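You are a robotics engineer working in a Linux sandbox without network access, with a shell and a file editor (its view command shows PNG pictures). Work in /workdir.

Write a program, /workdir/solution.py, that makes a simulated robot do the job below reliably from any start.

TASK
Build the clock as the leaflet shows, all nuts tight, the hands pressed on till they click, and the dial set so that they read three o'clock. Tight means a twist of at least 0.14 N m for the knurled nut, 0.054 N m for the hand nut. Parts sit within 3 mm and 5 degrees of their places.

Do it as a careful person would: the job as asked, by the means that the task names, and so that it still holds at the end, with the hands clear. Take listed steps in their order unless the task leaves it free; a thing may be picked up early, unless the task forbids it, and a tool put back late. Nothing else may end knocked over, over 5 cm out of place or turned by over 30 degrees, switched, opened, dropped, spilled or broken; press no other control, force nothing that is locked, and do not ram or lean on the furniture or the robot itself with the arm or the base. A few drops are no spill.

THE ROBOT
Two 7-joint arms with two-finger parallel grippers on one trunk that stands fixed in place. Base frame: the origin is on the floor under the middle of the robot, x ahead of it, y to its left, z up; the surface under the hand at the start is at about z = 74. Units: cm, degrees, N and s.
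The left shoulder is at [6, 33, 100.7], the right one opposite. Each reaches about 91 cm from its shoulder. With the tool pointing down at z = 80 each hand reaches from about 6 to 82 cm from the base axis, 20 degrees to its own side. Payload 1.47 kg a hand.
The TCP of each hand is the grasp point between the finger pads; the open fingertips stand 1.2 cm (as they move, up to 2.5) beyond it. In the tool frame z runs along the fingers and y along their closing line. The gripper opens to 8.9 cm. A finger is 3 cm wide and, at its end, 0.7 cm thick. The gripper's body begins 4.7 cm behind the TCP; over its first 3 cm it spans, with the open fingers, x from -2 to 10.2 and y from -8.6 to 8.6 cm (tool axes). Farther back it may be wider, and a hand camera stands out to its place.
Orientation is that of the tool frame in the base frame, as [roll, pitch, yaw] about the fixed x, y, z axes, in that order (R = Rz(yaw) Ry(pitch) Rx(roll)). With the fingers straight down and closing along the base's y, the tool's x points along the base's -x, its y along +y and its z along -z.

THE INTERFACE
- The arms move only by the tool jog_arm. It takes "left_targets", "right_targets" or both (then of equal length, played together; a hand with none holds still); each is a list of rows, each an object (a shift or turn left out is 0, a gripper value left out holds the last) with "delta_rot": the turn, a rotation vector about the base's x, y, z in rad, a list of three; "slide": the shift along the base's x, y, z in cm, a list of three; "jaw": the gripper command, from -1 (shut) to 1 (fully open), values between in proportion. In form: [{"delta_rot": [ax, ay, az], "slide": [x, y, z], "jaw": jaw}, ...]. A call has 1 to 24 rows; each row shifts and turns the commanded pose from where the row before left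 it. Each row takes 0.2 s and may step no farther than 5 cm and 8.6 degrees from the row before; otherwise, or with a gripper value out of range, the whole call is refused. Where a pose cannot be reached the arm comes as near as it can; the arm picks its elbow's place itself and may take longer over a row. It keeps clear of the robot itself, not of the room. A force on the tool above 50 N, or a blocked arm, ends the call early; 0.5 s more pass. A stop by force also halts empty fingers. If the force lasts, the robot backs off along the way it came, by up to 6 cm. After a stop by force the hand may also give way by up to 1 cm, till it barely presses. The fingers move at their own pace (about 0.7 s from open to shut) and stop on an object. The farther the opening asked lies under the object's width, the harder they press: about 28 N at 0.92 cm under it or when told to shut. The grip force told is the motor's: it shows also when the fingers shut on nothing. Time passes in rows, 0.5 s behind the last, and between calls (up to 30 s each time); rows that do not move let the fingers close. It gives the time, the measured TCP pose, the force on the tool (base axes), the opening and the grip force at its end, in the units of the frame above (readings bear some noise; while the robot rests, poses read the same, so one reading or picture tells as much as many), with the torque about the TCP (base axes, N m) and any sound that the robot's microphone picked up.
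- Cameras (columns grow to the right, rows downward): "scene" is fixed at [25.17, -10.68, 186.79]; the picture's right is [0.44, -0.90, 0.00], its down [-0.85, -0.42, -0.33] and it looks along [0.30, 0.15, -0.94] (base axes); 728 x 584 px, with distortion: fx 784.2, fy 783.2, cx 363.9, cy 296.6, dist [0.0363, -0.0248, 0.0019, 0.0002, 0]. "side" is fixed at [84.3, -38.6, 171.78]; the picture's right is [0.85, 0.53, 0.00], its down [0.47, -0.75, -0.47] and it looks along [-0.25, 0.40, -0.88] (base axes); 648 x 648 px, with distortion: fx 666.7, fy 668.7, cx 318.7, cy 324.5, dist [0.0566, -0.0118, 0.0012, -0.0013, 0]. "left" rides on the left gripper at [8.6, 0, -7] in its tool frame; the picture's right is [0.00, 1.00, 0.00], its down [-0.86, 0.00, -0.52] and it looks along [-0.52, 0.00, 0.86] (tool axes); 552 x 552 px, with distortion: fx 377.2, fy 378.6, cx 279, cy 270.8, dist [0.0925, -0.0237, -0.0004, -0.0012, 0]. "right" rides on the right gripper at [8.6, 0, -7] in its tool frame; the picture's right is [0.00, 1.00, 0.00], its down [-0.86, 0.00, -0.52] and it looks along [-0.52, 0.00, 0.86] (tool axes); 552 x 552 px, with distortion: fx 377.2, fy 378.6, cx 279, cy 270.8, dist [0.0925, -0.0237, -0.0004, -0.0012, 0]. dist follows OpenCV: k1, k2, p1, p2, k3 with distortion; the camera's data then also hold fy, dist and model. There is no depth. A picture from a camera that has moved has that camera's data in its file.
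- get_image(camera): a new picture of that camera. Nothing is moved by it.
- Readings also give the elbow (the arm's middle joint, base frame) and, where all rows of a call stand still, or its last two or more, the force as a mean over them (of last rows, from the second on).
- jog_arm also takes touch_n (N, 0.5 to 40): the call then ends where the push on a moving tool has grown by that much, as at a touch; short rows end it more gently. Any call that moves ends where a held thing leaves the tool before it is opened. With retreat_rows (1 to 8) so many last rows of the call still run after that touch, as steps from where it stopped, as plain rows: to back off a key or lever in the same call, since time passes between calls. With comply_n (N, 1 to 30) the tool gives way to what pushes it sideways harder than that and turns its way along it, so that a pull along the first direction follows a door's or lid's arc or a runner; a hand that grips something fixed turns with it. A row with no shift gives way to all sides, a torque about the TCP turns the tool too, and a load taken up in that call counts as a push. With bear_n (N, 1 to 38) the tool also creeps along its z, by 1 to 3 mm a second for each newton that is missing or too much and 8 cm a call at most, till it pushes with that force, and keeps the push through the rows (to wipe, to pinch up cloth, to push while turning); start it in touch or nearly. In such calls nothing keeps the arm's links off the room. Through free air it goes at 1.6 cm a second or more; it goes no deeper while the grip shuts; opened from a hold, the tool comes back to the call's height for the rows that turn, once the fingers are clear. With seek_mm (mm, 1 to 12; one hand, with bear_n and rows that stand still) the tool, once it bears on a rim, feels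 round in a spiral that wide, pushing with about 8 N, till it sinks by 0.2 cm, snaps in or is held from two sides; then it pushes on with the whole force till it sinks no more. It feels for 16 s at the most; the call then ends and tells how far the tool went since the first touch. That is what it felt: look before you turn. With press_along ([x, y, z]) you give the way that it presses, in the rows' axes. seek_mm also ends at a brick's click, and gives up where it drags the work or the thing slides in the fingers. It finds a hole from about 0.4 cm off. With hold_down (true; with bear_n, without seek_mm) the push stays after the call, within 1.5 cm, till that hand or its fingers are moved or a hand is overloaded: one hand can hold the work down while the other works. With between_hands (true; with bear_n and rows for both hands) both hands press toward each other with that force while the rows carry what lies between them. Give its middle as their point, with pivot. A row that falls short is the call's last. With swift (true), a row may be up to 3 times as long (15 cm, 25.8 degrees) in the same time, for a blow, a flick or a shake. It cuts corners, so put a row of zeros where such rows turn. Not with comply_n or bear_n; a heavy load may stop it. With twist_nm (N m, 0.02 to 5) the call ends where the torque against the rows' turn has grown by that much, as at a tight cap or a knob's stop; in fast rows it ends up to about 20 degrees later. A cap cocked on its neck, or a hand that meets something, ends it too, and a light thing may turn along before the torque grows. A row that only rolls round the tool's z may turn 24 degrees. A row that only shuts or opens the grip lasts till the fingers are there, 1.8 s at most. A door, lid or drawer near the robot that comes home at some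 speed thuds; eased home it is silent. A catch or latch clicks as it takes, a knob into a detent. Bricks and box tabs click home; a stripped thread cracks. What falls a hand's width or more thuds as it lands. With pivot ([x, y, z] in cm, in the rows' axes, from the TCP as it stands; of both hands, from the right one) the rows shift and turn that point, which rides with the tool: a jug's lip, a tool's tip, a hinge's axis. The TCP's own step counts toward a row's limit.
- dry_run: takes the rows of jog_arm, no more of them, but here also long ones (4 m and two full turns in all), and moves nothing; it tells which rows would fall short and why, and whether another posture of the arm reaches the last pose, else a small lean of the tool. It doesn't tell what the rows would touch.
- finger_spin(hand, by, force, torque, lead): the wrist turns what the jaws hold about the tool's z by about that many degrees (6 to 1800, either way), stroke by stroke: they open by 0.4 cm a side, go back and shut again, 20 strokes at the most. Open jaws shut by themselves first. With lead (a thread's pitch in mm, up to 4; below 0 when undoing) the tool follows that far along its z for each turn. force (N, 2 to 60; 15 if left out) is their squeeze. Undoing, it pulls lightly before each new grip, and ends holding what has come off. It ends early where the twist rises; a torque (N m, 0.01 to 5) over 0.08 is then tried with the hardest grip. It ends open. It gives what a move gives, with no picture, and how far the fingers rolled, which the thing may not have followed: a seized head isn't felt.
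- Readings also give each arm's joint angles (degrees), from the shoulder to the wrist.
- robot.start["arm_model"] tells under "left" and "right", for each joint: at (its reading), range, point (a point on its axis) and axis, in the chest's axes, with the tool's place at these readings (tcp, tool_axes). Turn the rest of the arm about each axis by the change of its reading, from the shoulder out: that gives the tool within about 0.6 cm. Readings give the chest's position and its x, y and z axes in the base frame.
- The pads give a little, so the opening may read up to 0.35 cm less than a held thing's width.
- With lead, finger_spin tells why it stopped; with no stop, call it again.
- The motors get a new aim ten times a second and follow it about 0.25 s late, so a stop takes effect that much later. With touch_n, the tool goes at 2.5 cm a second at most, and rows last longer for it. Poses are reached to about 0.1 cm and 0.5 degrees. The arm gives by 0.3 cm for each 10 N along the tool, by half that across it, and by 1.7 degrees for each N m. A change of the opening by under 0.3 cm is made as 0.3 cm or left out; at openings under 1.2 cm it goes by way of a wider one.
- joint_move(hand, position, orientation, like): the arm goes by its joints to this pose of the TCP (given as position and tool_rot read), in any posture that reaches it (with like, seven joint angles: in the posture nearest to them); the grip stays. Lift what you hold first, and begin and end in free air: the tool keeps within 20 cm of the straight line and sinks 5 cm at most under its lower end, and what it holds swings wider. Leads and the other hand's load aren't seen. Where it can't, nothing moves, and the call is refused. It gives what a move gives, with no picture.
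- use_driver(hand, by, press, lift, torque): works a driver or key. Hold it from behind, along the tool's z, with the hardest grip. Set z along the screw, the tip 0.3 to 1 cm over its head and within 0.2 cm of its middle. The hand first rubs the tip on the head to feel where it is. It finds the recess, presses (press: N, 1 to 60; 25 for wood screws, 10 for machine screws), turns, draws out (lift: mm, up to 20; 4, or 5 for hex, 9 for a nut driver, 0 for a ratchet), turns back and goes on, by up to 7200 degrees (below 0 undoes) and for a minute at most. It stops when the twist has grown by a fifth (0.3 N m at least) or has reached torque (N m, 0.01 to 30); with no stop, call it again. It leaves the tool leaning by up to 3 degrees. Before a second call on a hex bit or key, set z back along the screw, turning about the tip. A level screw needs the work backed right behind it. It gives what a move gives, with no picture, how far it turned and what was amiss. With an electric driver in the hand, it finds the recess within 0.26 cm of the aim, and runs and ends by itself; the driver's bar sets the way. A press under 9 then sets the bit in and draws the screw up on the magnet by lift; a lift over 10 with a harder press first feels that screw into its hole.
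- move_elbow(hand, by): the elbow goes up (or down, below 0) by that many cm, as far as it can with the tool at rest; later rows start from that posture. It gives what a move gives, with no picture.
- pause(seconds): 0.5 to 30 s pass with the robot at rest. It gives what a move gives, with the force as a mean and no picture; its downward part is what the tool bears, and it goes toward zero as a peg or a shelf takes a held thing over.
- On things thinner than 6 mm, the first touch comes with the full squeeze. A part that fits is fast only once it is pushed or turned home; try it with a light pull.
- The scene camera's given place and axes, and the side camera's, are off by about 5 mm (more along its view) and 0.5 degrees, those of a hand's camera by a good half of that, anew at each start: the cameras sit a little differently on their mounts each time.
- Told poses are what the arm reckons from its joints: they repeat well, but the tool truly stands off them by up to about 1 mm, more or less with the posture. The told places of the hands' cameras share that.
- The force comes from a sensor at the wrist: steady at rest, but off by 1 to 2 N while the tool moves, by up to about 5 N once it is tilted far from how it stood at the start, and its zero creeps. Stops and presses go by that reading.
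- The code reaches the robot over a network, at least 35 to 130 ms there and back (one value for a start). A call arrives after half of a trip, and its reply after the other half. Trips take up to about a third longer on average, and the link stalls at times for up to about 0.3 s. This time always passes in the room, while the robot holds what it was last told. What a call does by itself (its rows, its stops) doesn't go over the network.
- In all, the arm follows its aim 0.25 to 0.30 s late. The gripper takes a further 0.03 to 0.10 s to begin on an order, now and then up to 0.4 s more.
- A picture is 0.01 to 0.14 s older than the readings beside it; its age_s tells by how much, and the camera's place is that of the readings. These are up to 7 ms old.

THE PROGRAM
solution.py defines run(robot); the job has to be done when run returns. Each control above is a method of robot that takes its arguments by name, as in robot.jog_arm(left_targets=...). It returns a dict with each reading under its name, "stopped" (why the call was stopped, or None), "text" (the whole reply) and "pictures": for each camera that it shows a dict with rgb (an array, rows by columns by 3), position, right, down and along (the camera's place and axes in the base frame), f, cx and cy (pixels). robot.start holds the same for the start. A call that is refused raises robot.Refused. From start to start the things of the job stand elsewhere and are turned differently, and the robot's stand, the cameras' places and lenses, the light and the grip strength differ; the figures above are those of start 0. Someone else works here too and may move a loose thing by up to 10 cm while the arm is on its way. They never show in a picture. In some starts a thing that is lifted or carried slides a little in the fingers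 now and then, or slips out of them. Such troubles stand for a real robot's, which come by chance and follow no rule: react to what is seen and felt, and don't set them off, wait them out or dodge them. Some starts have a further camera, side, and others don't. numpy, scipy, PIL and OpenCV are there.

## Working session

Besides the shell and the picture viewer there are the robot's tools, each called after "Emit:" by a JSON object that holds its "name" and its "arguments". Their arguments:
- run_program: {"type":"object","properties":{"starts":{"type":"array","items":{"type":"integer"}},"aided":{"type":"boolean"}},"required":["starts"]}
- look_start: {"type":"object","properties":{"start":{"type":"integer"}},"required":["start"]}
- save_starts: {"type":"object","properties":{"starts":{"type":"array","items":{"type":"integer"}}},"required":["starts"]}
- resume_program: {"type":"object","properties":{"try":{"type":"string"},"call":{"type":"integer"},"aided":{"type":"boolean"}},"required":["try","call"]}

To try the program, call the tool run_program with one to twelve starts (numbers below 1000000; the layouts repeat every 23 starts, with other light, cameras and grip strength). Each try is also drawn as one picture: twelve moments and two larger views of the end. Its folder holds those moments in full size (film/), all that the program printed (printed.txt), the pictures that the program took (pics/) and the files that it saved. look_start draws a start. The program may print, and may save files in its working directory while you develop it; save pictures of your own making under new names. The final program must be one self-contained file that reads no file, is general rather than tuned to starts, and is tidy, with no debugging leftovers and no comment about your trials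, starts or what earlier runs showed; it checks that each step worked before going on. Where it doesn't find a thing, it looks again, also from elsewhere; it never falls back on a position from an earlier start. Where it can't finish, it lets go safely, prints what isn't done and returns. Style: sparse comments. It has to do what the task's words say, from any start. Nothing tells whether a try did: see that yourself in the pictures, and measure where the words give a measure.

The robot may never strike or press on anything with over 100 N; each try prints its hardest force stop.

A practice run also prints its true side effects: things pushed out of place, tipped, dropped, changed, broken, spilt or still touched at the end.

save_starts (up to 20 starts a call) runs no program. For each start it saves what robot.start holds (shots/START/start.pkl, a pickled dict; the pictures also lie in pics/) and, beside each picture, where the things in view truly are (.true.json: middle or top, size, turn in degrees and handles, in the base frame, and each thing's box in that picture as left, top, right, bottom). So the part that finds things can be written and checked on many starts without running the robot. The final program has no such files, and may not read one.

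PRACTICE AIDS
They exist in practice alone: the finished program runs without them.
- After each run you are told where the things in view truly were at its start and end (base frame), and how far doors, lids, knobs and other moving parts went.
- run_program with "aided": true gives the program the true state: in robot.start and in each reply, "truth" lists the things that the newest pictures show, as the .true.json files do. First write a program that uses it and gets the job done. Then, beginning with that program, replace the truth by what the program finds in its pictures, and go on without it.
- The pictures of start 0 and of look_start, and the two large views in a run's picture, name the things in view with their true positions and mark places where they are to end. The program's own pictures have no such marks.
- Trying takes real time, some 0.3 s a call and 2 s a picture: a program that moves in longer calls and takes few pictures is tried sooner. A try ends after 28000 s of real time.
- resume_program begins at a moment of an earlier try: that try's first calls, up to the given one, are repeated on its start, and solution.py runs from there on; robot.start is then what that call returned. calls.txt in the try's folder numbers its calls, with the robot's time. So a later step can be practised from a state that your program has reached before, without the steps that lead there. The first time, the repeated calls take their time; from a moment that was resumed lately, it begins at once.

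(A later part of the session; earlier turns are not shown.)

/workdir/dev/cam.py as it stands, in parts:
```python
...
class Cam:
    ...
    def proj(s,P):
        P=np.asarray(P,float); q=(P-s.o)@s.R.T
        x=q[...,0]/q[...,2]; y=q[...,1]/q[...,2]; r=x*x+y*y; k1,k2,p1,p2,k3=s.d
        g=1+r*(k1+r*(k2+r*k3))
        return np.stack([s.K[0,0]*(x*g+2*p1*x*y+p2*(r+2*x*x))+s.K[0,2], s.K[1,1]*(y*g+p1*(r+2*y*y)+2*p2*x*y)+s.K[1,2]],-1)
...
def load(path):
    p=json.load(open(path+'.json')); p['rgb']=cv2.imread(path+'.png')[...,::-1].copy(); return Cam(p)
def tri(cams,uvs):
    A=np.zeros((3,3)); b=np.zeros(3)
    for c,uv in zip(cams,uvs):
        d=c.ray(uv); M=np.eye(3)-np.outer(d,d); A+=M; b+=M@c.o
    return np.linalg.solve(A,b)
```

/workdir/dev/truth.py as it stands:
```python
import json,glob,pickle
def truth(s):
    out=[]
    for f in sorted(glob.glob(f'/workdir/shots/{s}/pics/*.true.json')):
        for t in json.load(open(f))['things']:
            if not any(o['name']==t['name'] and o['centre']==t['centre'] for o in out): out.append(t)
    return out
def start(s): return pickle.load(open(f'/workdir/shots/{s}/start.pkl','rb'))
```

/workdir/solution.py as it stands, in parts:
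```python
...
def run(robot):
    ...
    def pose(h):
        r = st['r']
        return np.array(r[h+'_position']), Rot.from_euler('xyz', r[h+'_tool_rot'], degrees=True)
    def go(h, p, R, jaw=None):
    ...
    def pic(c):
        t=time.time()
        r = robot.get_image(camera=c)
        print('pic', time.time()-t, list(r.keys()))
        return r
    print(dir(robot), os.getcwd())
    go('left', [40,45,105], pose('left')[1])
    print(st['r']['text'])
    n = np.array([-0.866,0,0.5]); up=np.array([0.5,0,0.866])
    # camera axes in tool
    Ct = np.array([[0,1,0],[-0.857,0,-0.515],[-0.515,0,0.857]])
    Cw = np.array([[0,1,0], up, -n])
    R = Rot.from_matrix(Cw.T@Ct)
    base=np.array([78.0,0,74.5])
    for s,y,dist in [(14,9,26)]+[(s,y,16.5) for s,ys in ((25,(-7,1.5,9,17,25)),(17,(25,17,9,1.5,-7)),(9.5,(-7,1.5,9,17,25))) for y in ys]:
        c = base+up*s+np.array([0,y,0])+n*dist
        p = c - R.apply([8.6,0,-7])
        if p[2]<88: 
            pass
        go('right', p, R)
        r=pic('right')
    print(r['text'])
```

```bash
cd /workdir/dev; python3 -c "
import cv2,numpy as np
for s in range(40):
    o=[]
    for c in ('left','right','scene','side'):
        im=cv2.imread(f'/workdir/shots/{s}/pics/000_{c}.png'); g=cv2.cvtColor(im,6).astype(np.float32)
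        a=np.abs(cv2.GaussianBlur(g,(0,0),0.7)-cv2.GaussianBlur(g,(0,0),1.4)); b=np.abs(cv2.GaussianBlur(g,(0,0),2)-cv2.GaussianBlur(g,(0,0),4))
        o.append('%s %.2f n%.1f m%d'%(im.shape[:2],np.percentile(a,99.5)/np.percentile(b,99.5),np.median(np.abs(g-cv2.medianBlur(g,3)))*1.5+np.mean(np.abs(g-cv2.medianBlur(g,3)))*0, g.mean()))
    print(s,' | '.join(o))
"
python3 -c "
from truth import *
for s in range(0,40,5):
    p=start(s)['pictures']['left']; print(p['f'],p['cx'],p['cy'],p['dist'],p['model'],p['position']-np.array(start(s)['left_position']) if (np:=__import__('numpy')) else 0,p['along'])
" 2>&1 | tail -3; python3 -c "
from truth import *
import numpy as np
for s in range(0,40,5):
  for h in ('left','right'):
    p=start(s)['pictures'][h]; print(p['f'],p['cx'],p['cy'],p['dist'],p['model'],p['position']-np.array(start(s)[h+'_position']),p['along'])
"
```

```text
0 (552, 552) 0.50 n0.0 m89 | (552, 552) 0.75 n0.0 m90 | (584, 728) 0.88 n1.5 m107 | (648, 648) 0.80 n1.5 m102
1 (552, 552) 0.60 n0.0 m87 | (552, 552) 0.60 n0.0 m95 | (584, 728) 0.69 n1.5 m127 | (648, 648) 0.78 n0.0 m114
2 (552, 552) 0.49 n0.0 m102 | (552, 552) 0.49 n1.5 m105 | (584, 728) 0.79 n1.5 m125 | (648, 648) 0.91 n1.5 m112
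3 (552, 552) 0.64 n0.0 m96 | (552, 552) 0.49 n1.5 m124 | (584, 728) 0.82 n1.5 m116 | (648, 648) 0.76 n1.5 m135
4 (552, 552) 0.74 n1.5 m95 | (552, 552) 0.77 n0.0 m95 | (584, 728) 0.79 n1.5 m112 | (648, 648) 0.78 n1.5 m115
5 (552, 552) 0.82 n1.5 m105 | (552, 552) 0.57 n1.5 m115 | (584, 728) 0.78 n1.5 m123 | (648, 648) 0.83 n1.5 m99
6 (552, 552) 0.76 n1.5 m102 | (552, 552) 0.56 n0.0 m132 | (584, 728) 0.74 n0.0 m130 | (648, 648) 0.84 n1.5 m142
7 (552, 552) 0.66 n1.5 m102 | (552, 552) 0.79 n1.5 m116 | (584, 728) 0.72 n0.0 m123 | (648, 648) 0.80 n1.5 m116
8 (552, 552) 0.59 n1.5 m113 | (552, 552) 0.77 n1.5 m126 | (584, 728) 0.91 n0.0 m132 | (648, 648) 0.86 n1.5 m147
9 (552, 552) 0.74 n0.0 m101 | (552, 552) 0.66 n1.5 m105 | (584, 728) 0.73 n1.5 m125 | (648, 648) 0.70 n0.0 m119
10 (552, 552) 0.83 n1.5 m89 | (552, 552) 0.81 n1.5 m100 | (584, 728) 0.71 n1.5 m109 | (648, 648) 0.67 n1.5 m111
11 (552, 552) 0.63 n0.0 m94 | (552, 552) 0.59 n0.0 m88 | (584, 728) 0.74 n1.5 m104 | (648, 648) 0.75 n0.0 m122
12 (552, 552) 0.68 n1.5 m99 | (552, 552) 0.57 n1.5 m96 | (584, 728) 0.89 n1.5 m114 | (648, 648) 0.84 n1.5 m129
13 (552, 552) 0.86 n1.5 m95 | (552, 552) 0.65 n0.0 m93 | (584, 728) 0.88 n1.5 m110 | (648, 648) 0.83 n0.0 m115
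14 (552, 552) 0.84 n1.5 m96 | (552, 552) 0.64 n1.5 m91 | (584, 728) 0.82 n1.5 m124 | (648, 648) 0.72 n0.0 m115
15 (552, 552) 0.69 n1.5 m87 | (552, 552) 0.48 n1.5 m108 | (584, 728) 0.77 n1.5 m114 | (648, 648) 0.77 n0.0 m112
16 (552, 552) 0.68 n1.5 m118 | (552, 552) 0.64 n1.5 m122 | (584, 728) 0.69 n1.5 m124 | (648, 648) 0.89 n1.5 m131
17 (552, 552) 0.61 n1.5 m114 | (552, 552) 0.82 n0.0 m121 | (584, 728) 0.76 n0.0 m141 | (648, 648) 0.68 n1.5 m116
18 (552, 552) 0.71 n0.0 m113 | (552, 552) 0.74 n1.5 m94 | (584, 728) 0.73 n0.0 m113 | (648, 648) 0.80 n1.5 m119
19 (552, 552) 0.81 n0.0 m108 | (552, 552) 0.77 n0.0 m104 | (584, 728) 0.75 n0.0 m129 | (648, 648) 0.68 n0.0 m134
20 (552, 552) 0.81 n0.0 m92 | (552, 552) 0.91 n1.5 m87 | (584, 728) 0.69 n0.0 m102 | (648, 648) 0.78 n1.5 m112
21 (552, 552) 0.61 n0.0 m100 | (552, 552) 0.62 n0.0 m98 | (584, 728) 0.86 n1.5 m123 | (648, 648) 0.79 n1.5 m119
22 (552, 552) 0.57 n1.5 m77 | (552, 552) 0.77 n0.0 m95 | (584, 728) 0.84 n0.0 m101 | (648, 648) 0.66 n1.5 m113
23 (552, 552) 0.65 n1.5 m96 | (552, 552) 0.47 n1.5 m108 | (584, 728) 0.81 n1.5 m139 | (648, 648) 0.88 n1.5 m123
24 (552, 552) 0.74 n1.5 m86 | (552, 552) 0.61 n1.5 m86 | (584, 728) 0.84 n1.5 m113 | (648, 648) 0.77 n0.0 m105
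25 (552, 552) 0.71 n0.0 m127 | (552, 552) 0.56 n0.0 m133 | (584, 728) 0.90 n1.5 m130 | (648, 648) 0.87 n1.5 m134
26 (552, 552) 0.75 n1.5 m110 | (552, 552) 0.49 n0.0 m103 | (584, 728) 0.73 n0.0 m126 | (648, 648) 0.89 n0.0 m125
27 (552, 552) 0.65 n1.5 m101 | (552, 552) 0.80 n1.5 m100 | (584, 728) 0.73 n0.0 m102 | (648, 648) 0.74 n0.0 m105
28 (552, 552) 0.69 n1.5 m97 | (552, 552) 0.74 n0.0 m97 | (584, 728) 0.73 n0.0 m119 | (648, 648) 0.79 n0.0 m109
29 (552, 552) 0.89 n1.5 m117 | (552, 552) 0.81 n1.5 m103 | (584, 728) 0.85 n1.5 m117 | (648, 648) 0.73 n0.0 m114
30 (552, 552) 0.53 n0.0 m81 | (552, 552) 0.48 n0.0 m105 | (584, 728) 0.66 n0.0 m111 | (648, 648) 0.69 n0.0 m114
31 (552, 552) 0.53 n0.0 m73 | (552, 552) 0.58 n0.0 m88 | (584, 728) 0.87 n1.5 m101 | (648, 648) 0.77 n0.0 m142
32 (552, 552) 0.69 n0.0 m105 | (552, 552) 0.51 n0.0 m107 | (584, 728) 0.77 n1.5 m115 | (648, 648) 0.82 n0.0 m115
33 (552, 552) 0.66 n1.5 m94 | (552, 552) 0.78 n0.0 m100 | (584, 728) 0.87 n0.0 m107 | (648, 648) 0.76 n1.5 m97
34 (552, 552) 0.57 n0.0 m91 | (552, 552) 0.64 n0.0 m94 | (584, 728) 0.86 n1.5 m107 | (648, 648) 0.88 n1.5 m93
35 (552, 552) 0.67 n0.0 m128 | (552, 552) 0.60 n0.0 m96 | (584, 728) 0.69 n1.5 m117 | (648, 648) 0.78 n1.5 m127
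36 (552, 552) 0.69 n0.0 m130 | (552, 552) 0.65 n0.0 m119 | (584, 728) 0.66 n0.0 m152 | (648, 648) 0.86 n0.0 m131
37 (552, 552) 0.68 n0.0 m87 | (552, 552) 0.89 n1.5 m99 | (584, 728) 0.75 n1.5 m110 | (648, 648) 0.85 n1.5 m122
38 (552, 552) 0.64 n1.5 m105 | (552, 552) 0.47 n1.5 m107 | (584, 728) 0.71 n0.0 m103 | (648, 648) 0.74 n0.0 m115
39 (552, 552) 0.68 n1.5 m101 | (552, 552) 0.51 n0.0 m113 | (584, 728) 0.78 n1.5 m128 | (648, 648) 0.73 n1.5 m145
377.2 279.0 270.8 [ 0.0925 -0.0237 -0.0004 -0.0012  0.    ] radial [-8.64 -0.05  7.01] [ 5.159e-01  3.000e-04 -8.567e-01]
377.2 279.0 270.8 [ 0.0925 -0.0237 -0.0004 -0.0012  0.    ] radial [-8.64  0.1   7.05] [ 5.17e-01  8.00e-04 -8.56e-01]
377.2 279.0 270.8 [ 0.0925 -0.0237 -0.0004 -0.0012  0.    ] radial [-8.58  0.08  7.02] [ 5.184e-01 -4.000e-04 -8.551e-01]
377.2 279.0 270.8 [ 0.0925 -0.0237 -0.0004 -0.0012  0.    ] radial [-8.59 -0.07  7.05] [ 5.159e-01  6.000e-04 -8.567e-01]
377.2 279.0 270.8 [ 0.0925 -0.0237 -0.0004 -0.0012  0.    ] radial [-8.75  0.07  7.  ] [ 5.149e-01 -8.000e-04 -8.572e-01]
377.2 279.0 270.8 [ 0.0925 -0.0237 -0.0004 -0.0012  0.    ] radial [-8.7   0.05  7.01] [ 0.5171  0.0018 -0.8559]
377.2 279.0 270.8 [ 0.0925 -0.0237 -0.0004 -0.0012  0.    ] radial [-8.52 -0.04  6.96] [ 0.5174 -0.0017 -0.8557]
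377.2 279.0 270.8 [ 0.0925 -0.0237 -0.0004 -0.0012  0.    ] radial [-8.68  0.05  7.03] [ 5.168e-01 -2.000e-04 -8.561e-01]
377.2 279.0 270.8 [ 0.0925 -0.0237 -0.0004 -0.0012  0.    ] radial [-8.55 -0.02  6.96] [ 0.5172 -0.0009 -0.8559]
377.2 279.0 270.8 [ 0.0925 -0.0237 -0.0004 -0.0012  0.    ] radial [-8.56  0.04  7.04] [ 5.173e-01  4.000e-04 -8.558e-01]
377.2 279.0 270.8 [ 0.0925 -0.0237 -0.0004 -0.0012  0.    ] radial [-8.68 -0.16  6.98] [ 5.187e-01  8.000e-04 -8.549e-01]
377.2 279.0 270.8 [ 0.0925 -0.0237 -0.0004 -0.0012  0.    ] radial [-8.53 -0.01  7.06] [ 0.5161  0.0009 -0.8566]
377.2 279.0 270.8 [ 0.0925 -0.0237 -0.0004 -0.0012  0.    ] radial [-8.72 -0.11  6.98] [ 5.169e-01  8.000e-04 -8.560e-01]
377.2 279.0 270.8 [ 0.0925 -0.0237 -0.0004 -0.0012  0.    ] radial [-8.64 -0.05  7.01] [ 5.159e-01  3.000e-04 -8.567e-01]
377.2 279.0 270.8 [ 0.0925 -0.0237 -0.0004 -0.0012  0.    ] radial [-8.62  0.09  6.98] [ 5.161e-01  4.000e-04 -8.566e-01]
377.2 279.0 270.8 [ 0.0925 -0.0237 -0.0004 -0.0012  0.    ] radial [-8.64  0.1   7.05] [ 5.17e-01  8.00e-04 -8.56e-01]
377.2 279.0 270.8 [ 0.0925 -0.0237 -0.0004 -0.0012  0.    ] radial [-8.57 -0.1   6.93] [ 5.197e-01  3.000e-04 -8.543e-01]
377.2 279.0 270.8 [ 0.0925 -0.0237 -0.0004 -0.0012  0.    ] radial [-8.58  0.08  7.02] [ 5.184e-01 -4.000e-04 -8.551e-01]
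377.2 279.0 270.8 [ 0.0925 -0.0237 -0.0004 -0.0012  0.    ] radial [-8.6  -0.13  6.95] [ 5.193e-01  8.000e-04 -8.546e-01]
```

```bash
cd /workdir/dev; python3 -c "
import cv2,numpy as np
a=cv2.imread('/workdir/shots/29/pics/000_scene.png');b=cv2.imread('/workdir/shots/29/pics/000_side.png')
o=np.zeros((648,728+648,3),np.uint8);o[:584,:728]=a;o[:,728:]=b;cv2.imwrite('/workdir/view/a.png',o)
from truth import *
d=start(29);print(d['text'])
"
```

```text
t: 0.0
left_position: [39.55, 24.09, 104.0]
left_tool_rot: [-179.9, 0.0, -179.9]
left_force: [0.0, 0.0, 0.0]
left_moment: [0.0, 0.0, 0.0]
left_opening: 8.88
left_grasp_force: 0.1
left_joint angles: [36.1, -27.2, -17.2, 129.5, -7.9, 76.7, -157.4]
left_elbow: [-0.28, 39.51, 129.09]
right_position: [44.71, -11.97, 103.04]
right_tool_rot: [-179.9, 0.0, -180.0]
right_force: [0.0, 0.0, 0.0]
right_moment: [0.0, 0.0, 0.0]
right_opening: 8.88
right_grasp_force: 0.0
right_joint angles: [42.5, -7.5, -13.1, 114.4, -1.8, 73.0, -150.0]
right_elbow: [7.71, -32.98, 130.4]
chest position: [0.01, -0.02, 100.7]
chest axes: [[1.0, 0.0, 0.0], [0.0, 1.0, 0.0], [0.0, 0.0, 1.0]]
```

View /workdir/view/a.png

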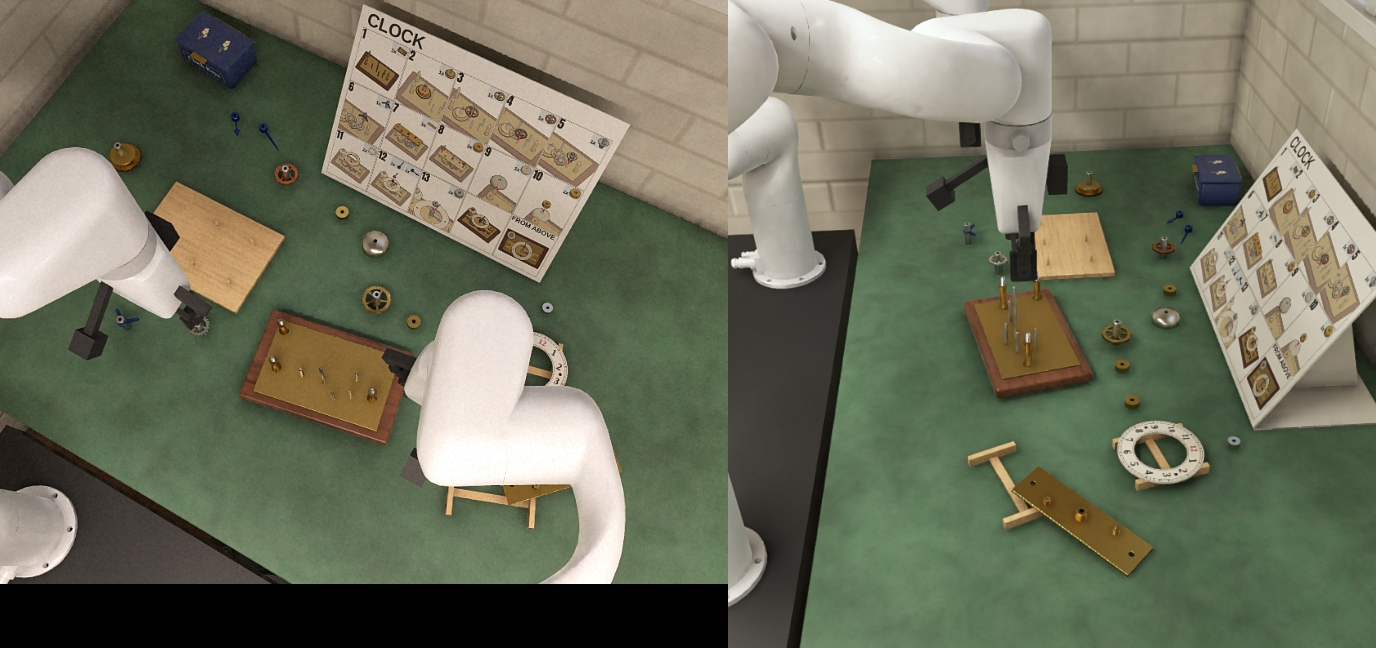

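```bash
cd /workdir/dev; python3 -c "
from cam import *
a=load('/workdir/shots/29/pics/000_scene'); b=load('/workdir/shots/29/pics/000_side')
for u,v in [((321,172),(1190-728,268)),((540,282),(1255-728,427)),((363,5),(1296-728,129))]: print(tri([a,b],[u,v]))
"

```

```text
[78.19975539 25.69782212 74.58820107]
[ 77.35791782 -16.59593206  75.00908033]
[ 93.07752624  25.36840059 100.6089825 ]
```

```bash
cd /workdir; python3 - <<'E'
s=open('solution.py').read()
i=s.index("    base=np.array")
s=s[:i]+'''    base=np.array([78.0,0,74.8])
    for h,ys,park in (('right',(-11,-4,4.5),[45,-35,105]),('left',(20,12),[45,35,105])):
        R0=pose(h)[1]
        for k,s in enumerate((22,14,7)):
            for y in (ys if k%2==0 else ys[::-1]):
                c = base+up*s+np.array([0,y,0])+n*16
                p = c - R.apply([8.6,0,-7])
                go(h, p, R)
                r=pic(h)
        go(h,[60,y,103],R)
        go(h,park,R0)
    print(r['text'])
'''
open('solution.py','w').write(s)
E
```

```text
(no output)
```

Emit:
{"name": "run_program", "arguments": {"starts": [29]}}

```text
start 29: the program ran to its end; ended at 39 s after 35 calls; force stops 0; side effects: none; picture: runs/004_start29/film.png
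truly, at the start (base frame, cm): clock plinth middle [46.3, 6.6, 79.7], turned -80.0 degrees; spring barrel middle [63.8, 57.9, 76.1], turned 1.0 degrees; centre wheel middle [60.9, 5.8, 76.1], turned -2.0 degrees; copper wheel middle [73.6, 30.3, 76.1], turned -9.0 degrees; escape wheel middle [43.2, 28.3, 76.1], turned -79.0 degrees; clock anchor middle [38.5, 39.2, 76.1], turned 94.0 degrees; front plate middle [50.4, -30.8, 75.8], turned 135.0 degrees; chapter ring middle [62.6, -20.5, 75.5], turned -91.0 degrees; clock bell middle [70.0, 10.9, 74.9], turned 100.0 degrees; knurled nut middle [72.4, 18.6, 74.6], turned -35.0 degrees; knurled nut middle [60.7, -9.5, 74.6], turned -91.0 degrees; hour hand middle [78.9, 44.3, 74.5], turned -143.0 degrees; minute hand middle [79.5, 37.4, 74.5], turned 152.0 degrees; hand nut middle [73.2, -19.1, 74.5], turned -50.0 degrees; knurled nut middle [60.7, -1.2, 74.6], turned 92.0 degrees; plate rest middle [41.9, -23.6, 74.7], turned -70.0 degrees
truly, at the end (base frame, cm): clock plinth middle [46.3, 6.6, 79.7], turned -80.0 degrees; spring barrel middle [63.8, 57.9, 76.1], turned 1.0 degrees; centre wheel middle [60.9, 5.8, 76.1], turned -2.0 degrees; copper wheel middle [73.6, 30.3, 76.1], turned -9.0 degrees; escape wheel middle [43.2, 28.3, 76.1], turned -79.0 degrees; clock anchor middle [38.5, 39.2, 76.1], turned 94.0 degrees; front plate middle [50.4, -30.8, 75.8], turned 135.0 degrees; chapter ring middle [62.6, -20.5, 75.5], turned -91.0 degrees; clock bell middle [70.0, 10.9, 74.9], turned 100.0 degrees; knurled nut middle [72.4, 18.6, 74.6], turned -35.0 degrees; knurled nut middle [60.7, -9.5, 74.6], turned -91.0 degrees; hour hand middle [78.9, 44.3, 74.5], turned -143.0 degrees; minute hand middle [79.5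, 37.4, 74.5], turned 152.0 degrees; hand nut middle [73.2, -19.1, 74.5], turned -50.0 degrees; knurled nut middle [60.7, -1.2, 74.6], turned 92.0 degrees; wheel board middle [56.1, 36.0, 75.2], turned -90.0 degrees
]
jog 3 1.2609448432922363 None []
[82.1 -4.  93. ] [82.08 -3.97 93.12] [27.4, 62.9, -11.3, 37.2, -1.8, 53.4, -154.7]
pic 0.5841801166534424 ['stopped', 'text', 'taken', 'pictures']
jog 3 1.8277008533477783 None []
[ 82.1 -11.   93. ] [ 82.03 -10.88  92.78] [23.4, 52.0, -9.9, 57.3, -2.0, 44.0, -159.8]
pic 0.9262404441833496 ['stopped', 'text', 'taken', 'pictures']
jog 2 1.6780080795288086 None []
[ 78.6 -11.   86.9] [ 78.62 -11.1   86.93] [25.7, 46.5, -10.4, 77.0, -4.1, 29.5, -156.6]
pic 0.6293437480926514 ['stopped', 'text', 'taken', 'pictures']
jog 3 1.1912999153137207 None []
[78.6 -4.  86.9] [78.59 -4.17 86.95] [32.2, 53.0, -13.5, 65.6, -3.8, 35.8, -150.6]
pic 0.6256275177001953 ['stopped', 'text', 'taken', 'pictures']
jog 3 1.2465579509735107 None []
[78.6  4.5 86.9] [78.54  4.66 86.89] [34.1, 71.4, -12.0, 31.1, -4.1, 53.6, -145.9]
pic 0.637141227722168 ['stopped', 'text', 'taken', 'pictures']
jog 8 1.959144115447998 None []
[ 60.    4.5 103. ] [ 59.89   4.46 102.91] [55.9, 19.5, -19.2, 92.0, -15.9, 47.4, -132.5]
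jog 13 3.0230331420898438 None []
[ 45 -35 105] [ 44.94 -35.02 105.08] [40.7, -22.5, -36.4, 120.6, -13.5, 78.1, -170.7]
jog 16 4.037401437759399 None []
[86.1 20.  99.9] [85.44 20.38 99.97] [175.4, -66.7, -118.1, 31.3, -66.1, 70.1, -155.7]
pic 0.9717929363250732 ['stopped', 'text', 'taken', 'pictures']
jog 3 1.259596347808838 None []
[86.1 12.  99.9] [85.37 19.23 99.95] [175.9, -73.7, -90.3, 28.7, -94.0, 78.0, -154.7]
pic 0.637150764465332 ['stopped', 'text', 'taken', 'pictures']
jog 4 1.8817689418792725 None []
[82.1 12.  93. ] [82.04 11.96 93.01] [166.8, -77.8, -91.0, 55.0, -99.1, 74.8, -136.0]
pic 0.6347618103027344 ['stopped', 'text', 'taken', 'pictures']
jog 3 1.8753981590270996 None []
[82.1 20.  93. ] [82.06 19.92 92.94] [154.4, -77.3, -90.3, 64.5, -97.2, 72.9, -138.5]
pic 0.9773685932159424 ['stopped', 'text', 'taken', 'pictures']
jog 2 0.9532978534698486 None []
[78.6 20.  86.9] [78.56 20.05 86.86] [145.7, -80.7, -92.4, 80.2, -102.3, 69.5, -130.1]
pic 0.6100578308105469 ['stopped', 'text', 'taken', 'pictures']
jog 3 1.1912293434143066 None []
[78.6 12.  86.9] [78.57 12.04 87.02] [157.2, -80.0, -94.0, 72.9, -102.2, 70.9, -126.5]
pic 0.6148607730865479 ['stopped', 'text', 'taken', 'pictures']
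jog 7 2.3239078521728516 None []
[ 60  12 103] [ 59.99  11.94 102.92] [134.3, -65.3, -71.2, 108.9, -87.2, 87.2, -112.0]
jog 8 2.3244121074676514 None []
[ 45  35 105] [ 45.08  34.93 105.03] [102.8, -74.9, -52.6, 114.6, -58.3, 115.0, -129.9]
taken
```

```bash
cd /workdir; ls runs/004_start29 runs/004_start29/pics; head -30 runs/004_start29/printed.txt | cut -c1-600; head -5 runs/004_start29/calls.txt | cut -c1-300
```

```text
runs/004_start29:
calls.txt
film
film.png
pics
printed.txt
solution.py

runs/004_start29/pics:
000_left.json
000_left.png
000_right.json
000_right.png
000_scene.json
000_scene.png
000_side.json
000_side.png
004_right.json
004_right.png
006_right.json
006_right.png
008_right.json
008_right.png
010_right.json
010_right.png
012_right.json
012_right.png
015_right.json
015_right.png
017_right.json
017_right.png
019_right.json
019_right.png
021_right.json
021_right.png
027_left.json
027_left.png
029_left.json
029_left.png
031_left.json
031_left.png
034_left.json
034_left.png
036_left.json
036_left.png
038_left.json
038_left.png
['Refused', '__class__', '__delattr__', '__dict__', '__dir__', '__doc__', '__eq__', '__firstlineno__', '__format__', '__ge__', '__getattr__', '__getattribute__', '__getstate__', '__gt__', '__hash__', '__init__', '__init_subclass__', '__le__', '__lt__', '__module__', '__ne__', '__new__', '__reduce__', '__reduce_ex__', '__repr__', '__setattr__', '__sizeof__', '__static_attributes__', '__str__', '__subclasshook__', '__weakref__', '_answer', '_n', 'start'] /workdir/runs/004_start29
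jog 6 1.7912065982818604 None []
[ 40  45 105] [ 40.08  45.06 105.06] [40.7, -36.4, -45.3, 124.3, -24.9, 83.7, -175.5]
t: 1.8
left_position: [40.08, 45.06, 105.06]
left_tool_rot: [-179.8, 0.0, 180.0]
left_force: [0.0, -0.2, 0.0]
left_moment: [0.01, 0.0, 0.0]
left_opening: 8.88
left_grasp_force: 0.2
left_joint angles: [40.7, -36.4, -45.3, 124.3, -24.9, 83.7, -175.5]
left_elbow: [-2.5, 45.2, 126.52]
right_position: [44.7, -11.99, 103.03]
right_tool_rot: [-179.9, 0.0, -180.0]
right_force: [0.2, -0.1, 0.1]
right_moment: [0.0, 0.03, 0.01]
right_opening: 8.88
right_grasp_force: 0.0
right_joint angles: [42.5, -7.5, -13.1, 114.5, -1.8, 72.9, -150.0]
right_elbow: [7.7, -33.1, 130.39]
left joints allow a turn about the tool's z of: [50.0, -360.0]
chest position: [0.01, -0.03, 100.7]
chest axes: [[1.0, 0.0, 0.0], [0.0, 1.0, 0.0001], [0.0, -0.0001, 1.0]]
jog 12 3.2353060245513916 None []
[ 86.1 -11.   99.9] [ 82.6  -11.11 100.21] [21.3, 62.7, -14.2, 24.8, 5.1, 67.5, -163.1]
pic 0.9641711711883545 ['stopped', 'text', 'taken', 'pictures']
jog 3 0.9054229259490967 None []
[86.1 -4.  99.9] [ 82.63 -10.9  100.12] [21.0, 64.3, -13.9, 22.0, 4.9, 68.5, -162.9]
pic 0.574134111404419 ['stopped', 'text', 'taken', 'pictures']
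jog 5 0.8161783218383789 None []
1 1.8 s jog_arm
2 5.1 s jog_arm
3 5.2 s get_image
4 6.0 s jog_arm
5 6.0 s get_image
```

```bash
cd /workdir/dev; cat > leaf.py <<'E'
from cam import *
import glob
O=np.array([78.0,25.6,74.6]); up=np.array([0.5,0,0.866]); rt=np.array([-0.012,-1,0]); rt/=np.linalg.norm(rt)
cams=[load(f[:-5]) for f in sorted(glob.glob('/workdir/runs/004_start29/pics/0*.json')) if '000_' not in f]
def panel(i,j,S=62):
    u0,v0=0.3+i*8.25,26.6-j*8.6
    U,V=np.meshgrid(np.linspace(u0-.2,u0+8.7,int(8.9*S)),np.linspace(v0+.3,v0-8.9,int(9.2*S)))
    P=O+U[...,None]*rt+V[...,None]*up
    best=None
    for c in cams:
        q=c.proj(P[[0,0,-1,-1],[0,-1,0,-1]]); m=q.mean(0)
        if q.min()<0 or q.max()>551: continue
        # fingers
        bad=sum(1 for x,y in q if y>335 and (x<135 or x>430))
        sc=np.linalg.norm(q[0]-q[3])-200*bad-0.1*np.linalg.norm(m-[276,240])
        if best is None or sc>best[0]: best=(sc,c)
    q=best[1].proj(P).astype(np.float32)
    return cv2.remap(best[1].rgb,q[...,0],q[...,1],cv2.INTER_CUBIC)[...,::-1]
ps=[panel(i,j) for j in range(3) for i in range(5)]
for k in range(2):
    cv2.imwrite(f'/workdir/view/l{k}.png',np.vstack([np.hstack(ps[k*6:k*6+3]),np.hstack(ps[k*6+3:k*6+6])]))
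cv2.imwrite('/workdir/view/l2.png',np.hstack(ps[12:]))
E
python3 leaf.py
```

```text
Traceback (most recent call last):
  File "/workdir/dev/leaf.py", line 19, in <module>
    ps=[panel(i,j) for j in range(3) for i in range(5)]
        ~~~~~^^^^^
  File "/workdir/dev/leaf.py", line 17, in panel
    q=best[1].proj(P).astype(np.float32)
      ~~~~^^^
TypeError: 'NoneType' object is not subscriptable
```

View /workdir/view/l0.png

```text
The path /workdir/view/l0.png does not exist. Please provide a valid path.
```

View /workdir/view/l1.png

```text
The path /workdir/view/l1.png does not exist. Please provide a valid path.
```

View /workdir/view/l2.png

```text
The path /workdir/view/l2.png does not exist. Please provide a valid path.
```

```bash
cd /workdir/dev; sed -i 's/        if q.min()<0 or q.max()>551: continue/        out=np.maximum(0,-q).sum()+np.maximum(0,q-551).sum()/; s/sc=np.linalg.norm(q\[0\]-q\[3\])-200\*bad/sc=np.linalg.norm(q[0]-q[3])-5*out-60*bad/' leaf.py; python3 leaf.py
```

```text
(no output)
```

View /workdir/view/l0.png

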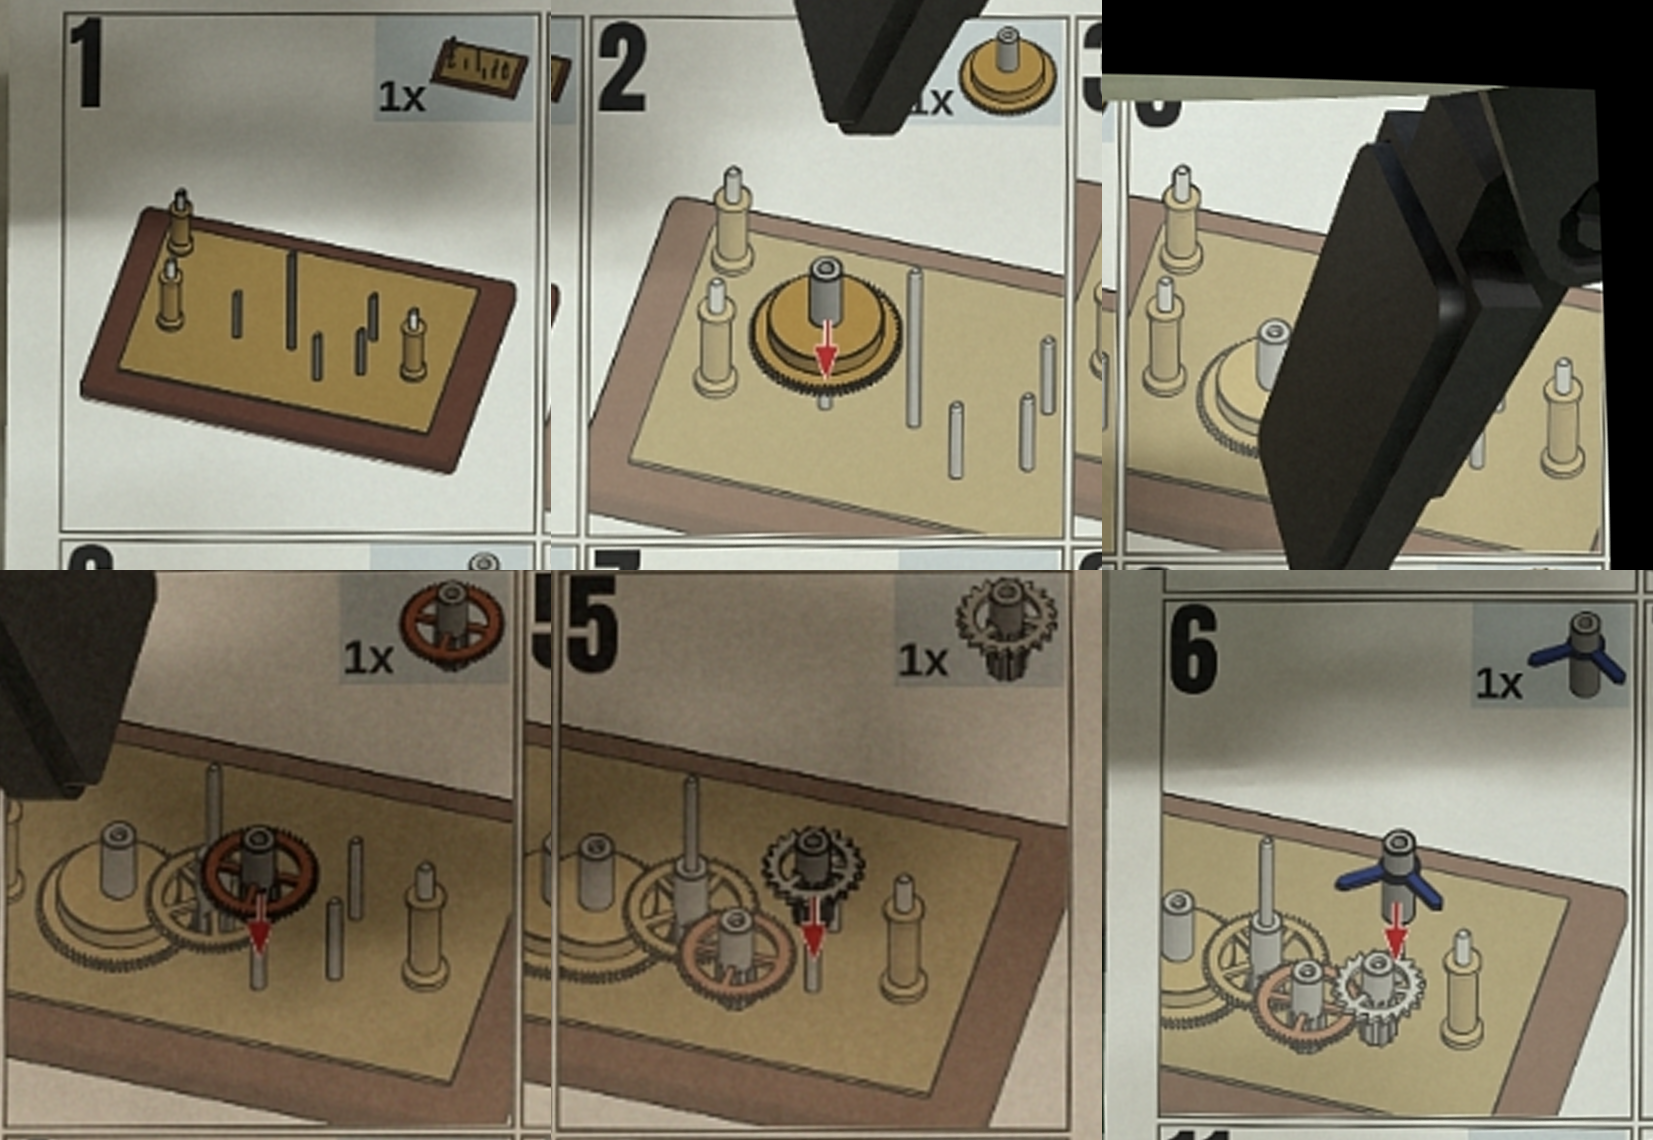

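View /workdir/view/l1.png

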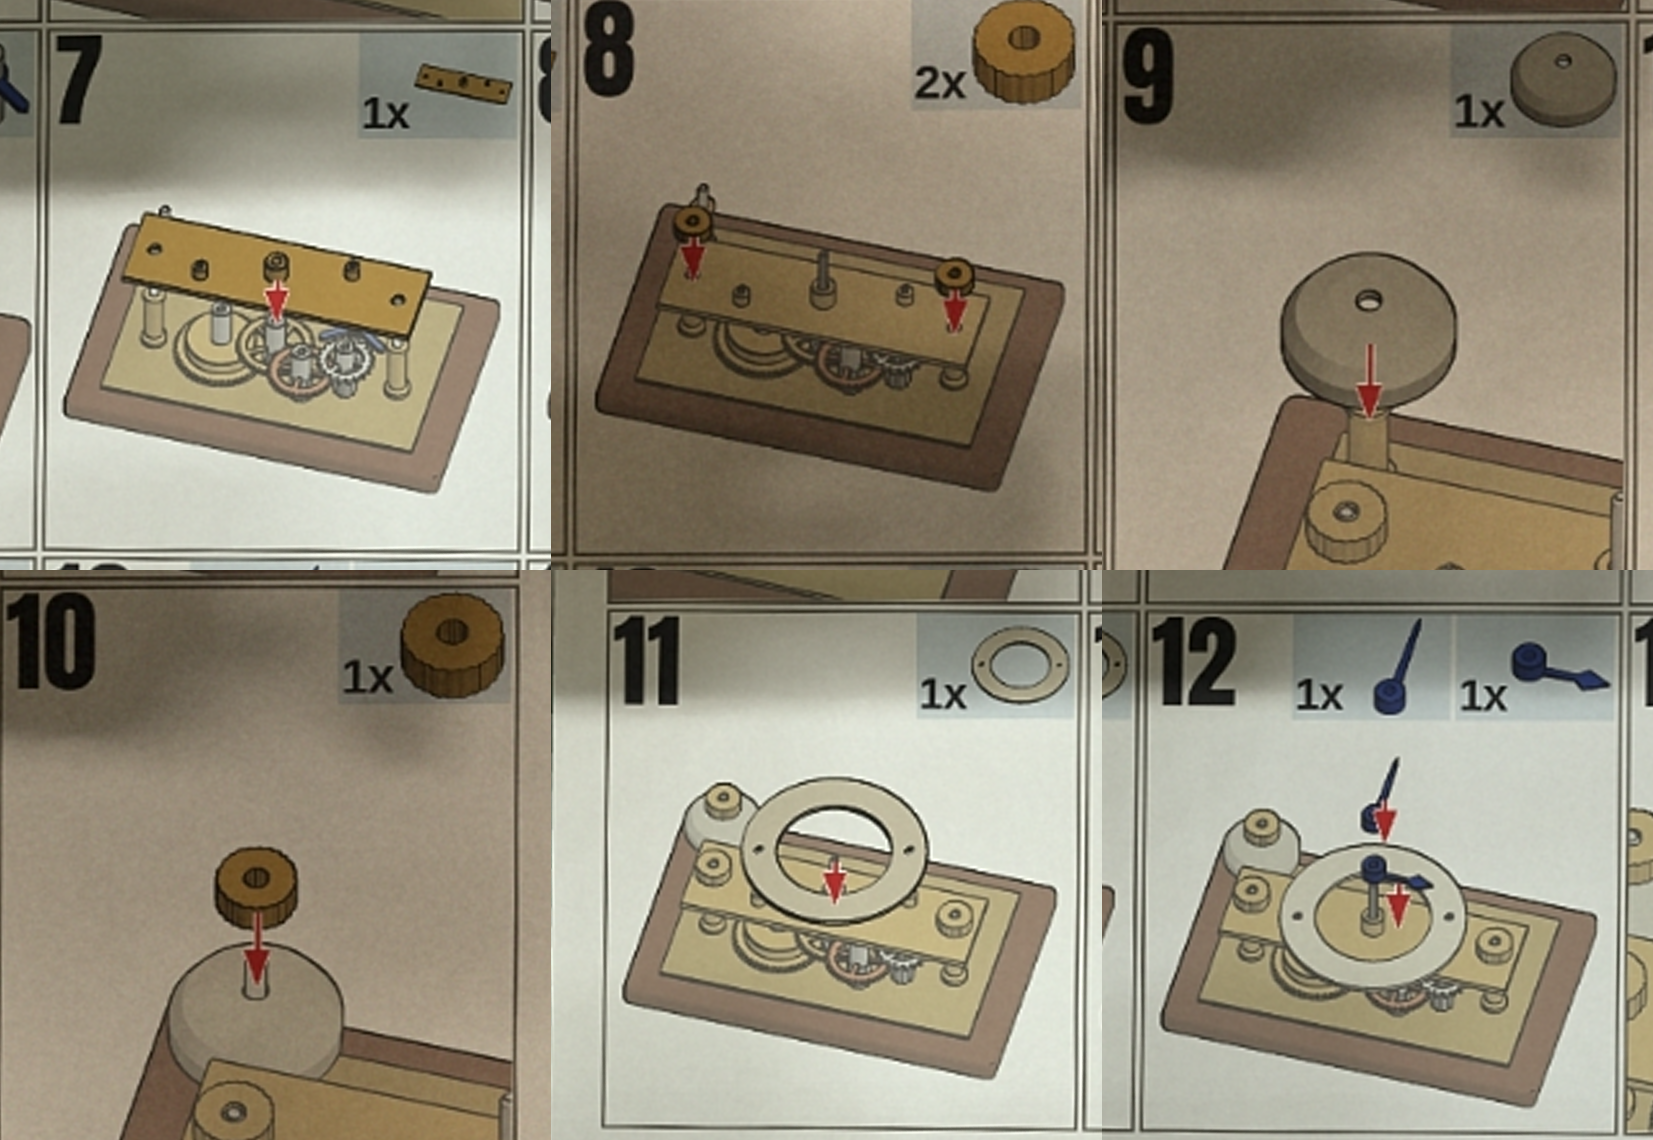

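View /workdir/view/l2.png

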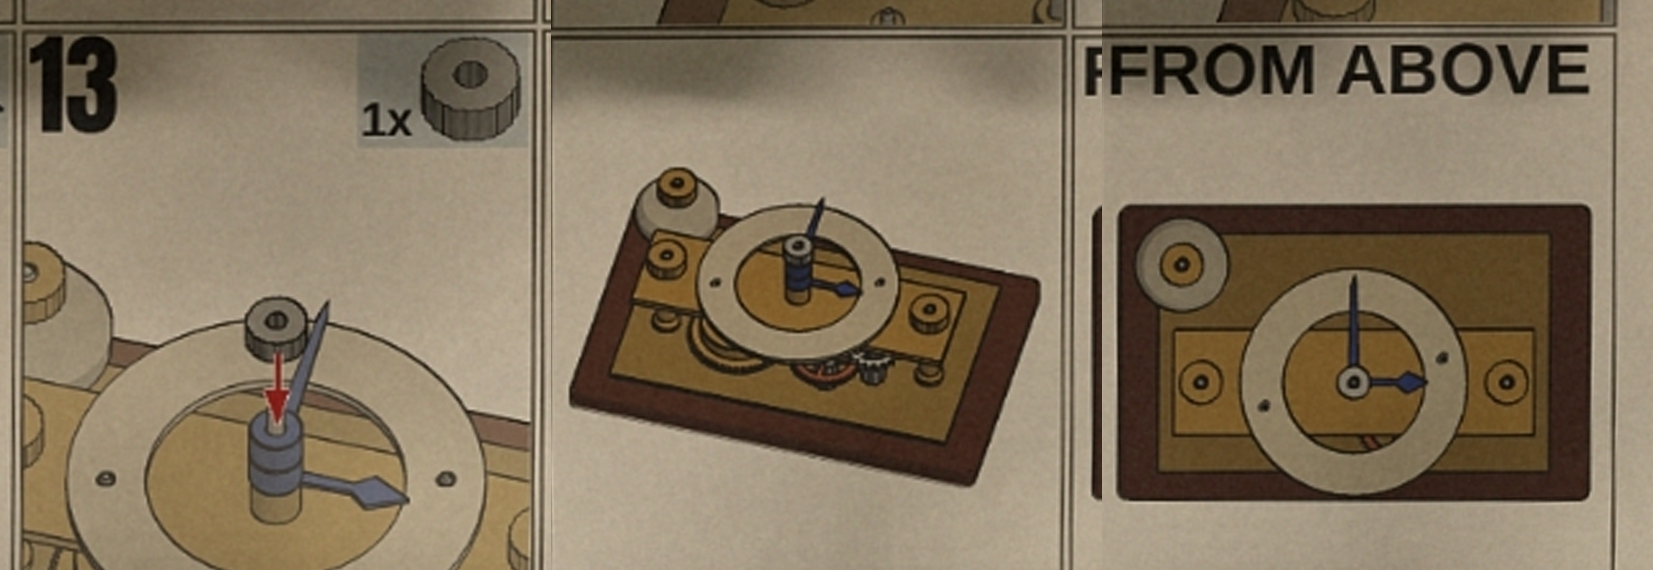

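```bash
cd /workdir
cd dev; cat > kin.py <<'E'
import numpy as np
from scipy.spatial.transform import Rotation as Rot
def rod(a,t):
    K=np.array([[0,-a[2],a[1]],[a[2],0,-a[0]],[-a[1],a[0],0]])
    return np.eye(3)+np.sin(t)*K+(1-np.cos(t))*K@K
class Kin:
    def __init__(s,start,h):
        m=start['arm_model'][h]; A=np.array(start['chest axes']).T; o=np.array(start['chest position'])
        s.at=np.radians(m['at']); s.lim=np.radians(m['range']); s.pt=np.array(m['point'])@A.T+o
        ax=np.array(m['axis'])@A.T; s.ax=ax/np.linalg.norm(ax,axis=1)[:,None]
        s.tcp=A@np.array(m['tcp'])+o; s.R=A@np.array(m['tool_axes']).T
    def fk(s,q):
        R=np.eye(3); t=np.zeros(3); P=[];Ax=[]
        for i in range(7):
            P.append(R@s.pt[i]+t); Ax.append(R@s.ax[i])
            Ri=rod(s.ax[i],q[i]-s.at[i]); t=R@(s.pt[i]-Ri@s.pt[i])+t; R=R@Ri
        return R@s.tcp+t,R@s.R,np.array(P),np.array(Ax)
E
python3 -c "
from truth import *
from kin import *
np.set_printoptions(precision=3,suppress=True)
for h in ('left','right'):
    k=Kin(start(0),h); p,R,P,A=k.fk(np.zeros(7)); print(p,R,P,A,sep='\n')
for s in range(23):
    T=truth(s); o=[]
    pl=[t for t in T if t['name']=='clock plinth'][0]
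    f=lambda c:(round(float(np.hypot(c[0]-6,c[1]-33))),round(float(np.hypot(c[0]-6,c[1]+33))))
    for t in T:
        l,r=f(t['centre'])
        if min(l,r)>69.5: o.append((t['name'][:9],t['centre'][:2],min(l,r)))
    print(s,f(pl['centre']),o)
"
```

```text
[ -4.134  33.001 188.91 ]
[[-1.  0. -0.]
 [-0. -1.  0.]
 [-0.  0.  1.]]
[[  5.977  33.002 100.68 ]
 [  5.977  33.002 100.68 ]
 [  5.974  33.007 129.984]
 [ 11.224  33.004 129.979]
 [  3.473  33.003 164.228]
 [  3.473  33.003 164.228]
 [ -4.13   33.004 173.93 ]]
[[ 0.  0. -1.]
 [-0.  1.  0.]
 [ 0. -0. -1.]
 [-0.  1. -0.]
 [ 0. -0. -1.]
 [-0.  1. -0.]
 [ 0. -0. -1.]]
[ -4.104 -33.012 188.908]
[[-1.  0. -0.]
 [-0. -1. -0.]
 [-0. -0.  1.]]
[[  6.003 -32.998 100.68 ]
 [  6.003 -32.998 100.68 ]
 [  5.999 -33.    129.98 ]
 [ 11.251 -32.993 129.98 ]
 [  3.499 -33.007 164.23 ]
 [  3.499 -33.007 164.23 ]
 [ -4.099 -33.008 173.928]]
[[ 0.  0.  1.]
 [-0.  1.  0.]
 [-0. -0.  1.]
 [-0.  1.  0.]
 [-0. -0.  1.]
 [-0.  1.  0.]
 [-0. -0.  1.]]
0 (58, 65) [('clock anc', [72.6, 54.0], 70), ('front pla', [71.4, -2.4], 72)]
1 (64, 67) [('copper wh', [76.8, 35.7], 71), ('escape wh', [76.2, 12.9], 73), ('knurled n', [78.3, -41.4], 73), ('hour hand', [76.3, 22.0], 71), ('hand nut', [75.8, -0.7], 77)]
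2 (59, 63) []
3 (66, 64) [('centre wh', [73.7, 2.9], 74), ('escape wh', [80.1, 36.8], 74), ('knurled n', [74.7, 18.0], 70), ('minute ha', [78.3, 23.9], 73)]
4 (68, 65) [('centre wh', [74.7, 18.3], 70), ('hour hand', [80.5, 28.2], 75), ('hand nut', [77.2, -15.6], 73)]
5 (62, 70) [('centre wh', [91.4, 36.0], 85), ('clock bel', [76.1, 42.3], 71), ('hour hand', [79.5, 34.7], 74), ('minute ha', [78.5, 15.4], 75), ('hand nut', [75.2, 25.5], 70)]
6 (48, 56) [('hour hand', [78.9, 44.3], 74), ('minute ha', [79.5, 37.4], 74)]
7 (74, 63) [('centre wh', [78.0, 19.0], 73), ('clock anc', [75.6, 28.7], 70), ('knurled n', [90.3, 18.1], 86), ('hour hand', [77.2, 34.4], 71), ('hand nut', [76.9, -28.5], 71), ('knurled n', [84.5, -40.4], 79)]
8 (50, 42) [('escape wh', [86.1, 27.1], 80), ('knurled n', [72.1, 4.6], 72)]
9 (68, 56) [('clock anc', [71.1, -3.2], 72), ('knurled n', [78.1, -34.8], 72)]
10 (65, 58) [('centre wh', [75.6, 7.1], 74), ('copper wh', [75.8, 29.6], 70), ('clock bel', [84.6, 32.9], 79), ('knurled n', [76.6, 39.9], 71), ('hand nut', [75.9, -33.6], 70)]
11 (69, 65) [('centre wh', [76.9, 45.4], 72), ('clock anc', [77.6, 10.4], 75), ('clock bel', [89.9, 31.8], 84), ('hour hand', [78.5, 30.7], 73)]
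12 (59, 61) [('spring ba', [80.2, 36.4], 74), ('knurled n', [71.7, -6.0], 71)]
13 (70, 61) [('knurled n', [71.6, 6.7], 71)]
14 (60, 59) [('spring ba', [83.5, 30.2], 78), ('clock anc', [76.6, 31.5], 71), ('hand nut', [71.1, -4.9], 71)]
15 (68, 49) [('spring ba', [78.4, 21.0], 73), ('copper wh', [75.8, -3.1], 76), ('escape wh', [74.3, -17.5], 70), ('hand nut', [78.1, 6.6], 77)]
16 (61, 63) [('knurled n', [71.5, 1.6], 73)]
17 (69, 61) [('spring ba', [81.8, 23.4], 76), ('clock anc', [79.4, 37.1], 74)]
18 (48, 42) [('centre wh', [78.0, 31.3], 72), ('knurled n', [71.2, -7.2], 70), ('knurled n', [78.6, -22.0], 73)]
19 (55, 65) [('escape wh', [71.4, 7.7], 70), ('clock anc', [77.7, 49.1], 73), ('front pla', [79.5, -26.4], 74)]
20 (51, 45) [('clock bel', [85.8, 31.7], 80)]
21 (64, 54) [('spring ba', [84.7, 9.5], 82), ('centre wh', [80.4, 2.4], 80), ('knurled n', [73.8, -53.6], 71), ('minute ha', [80.8, 32.6], 75)]
22 (60, 65) [('hand nut', [73.7, 6.6], 73)]
```

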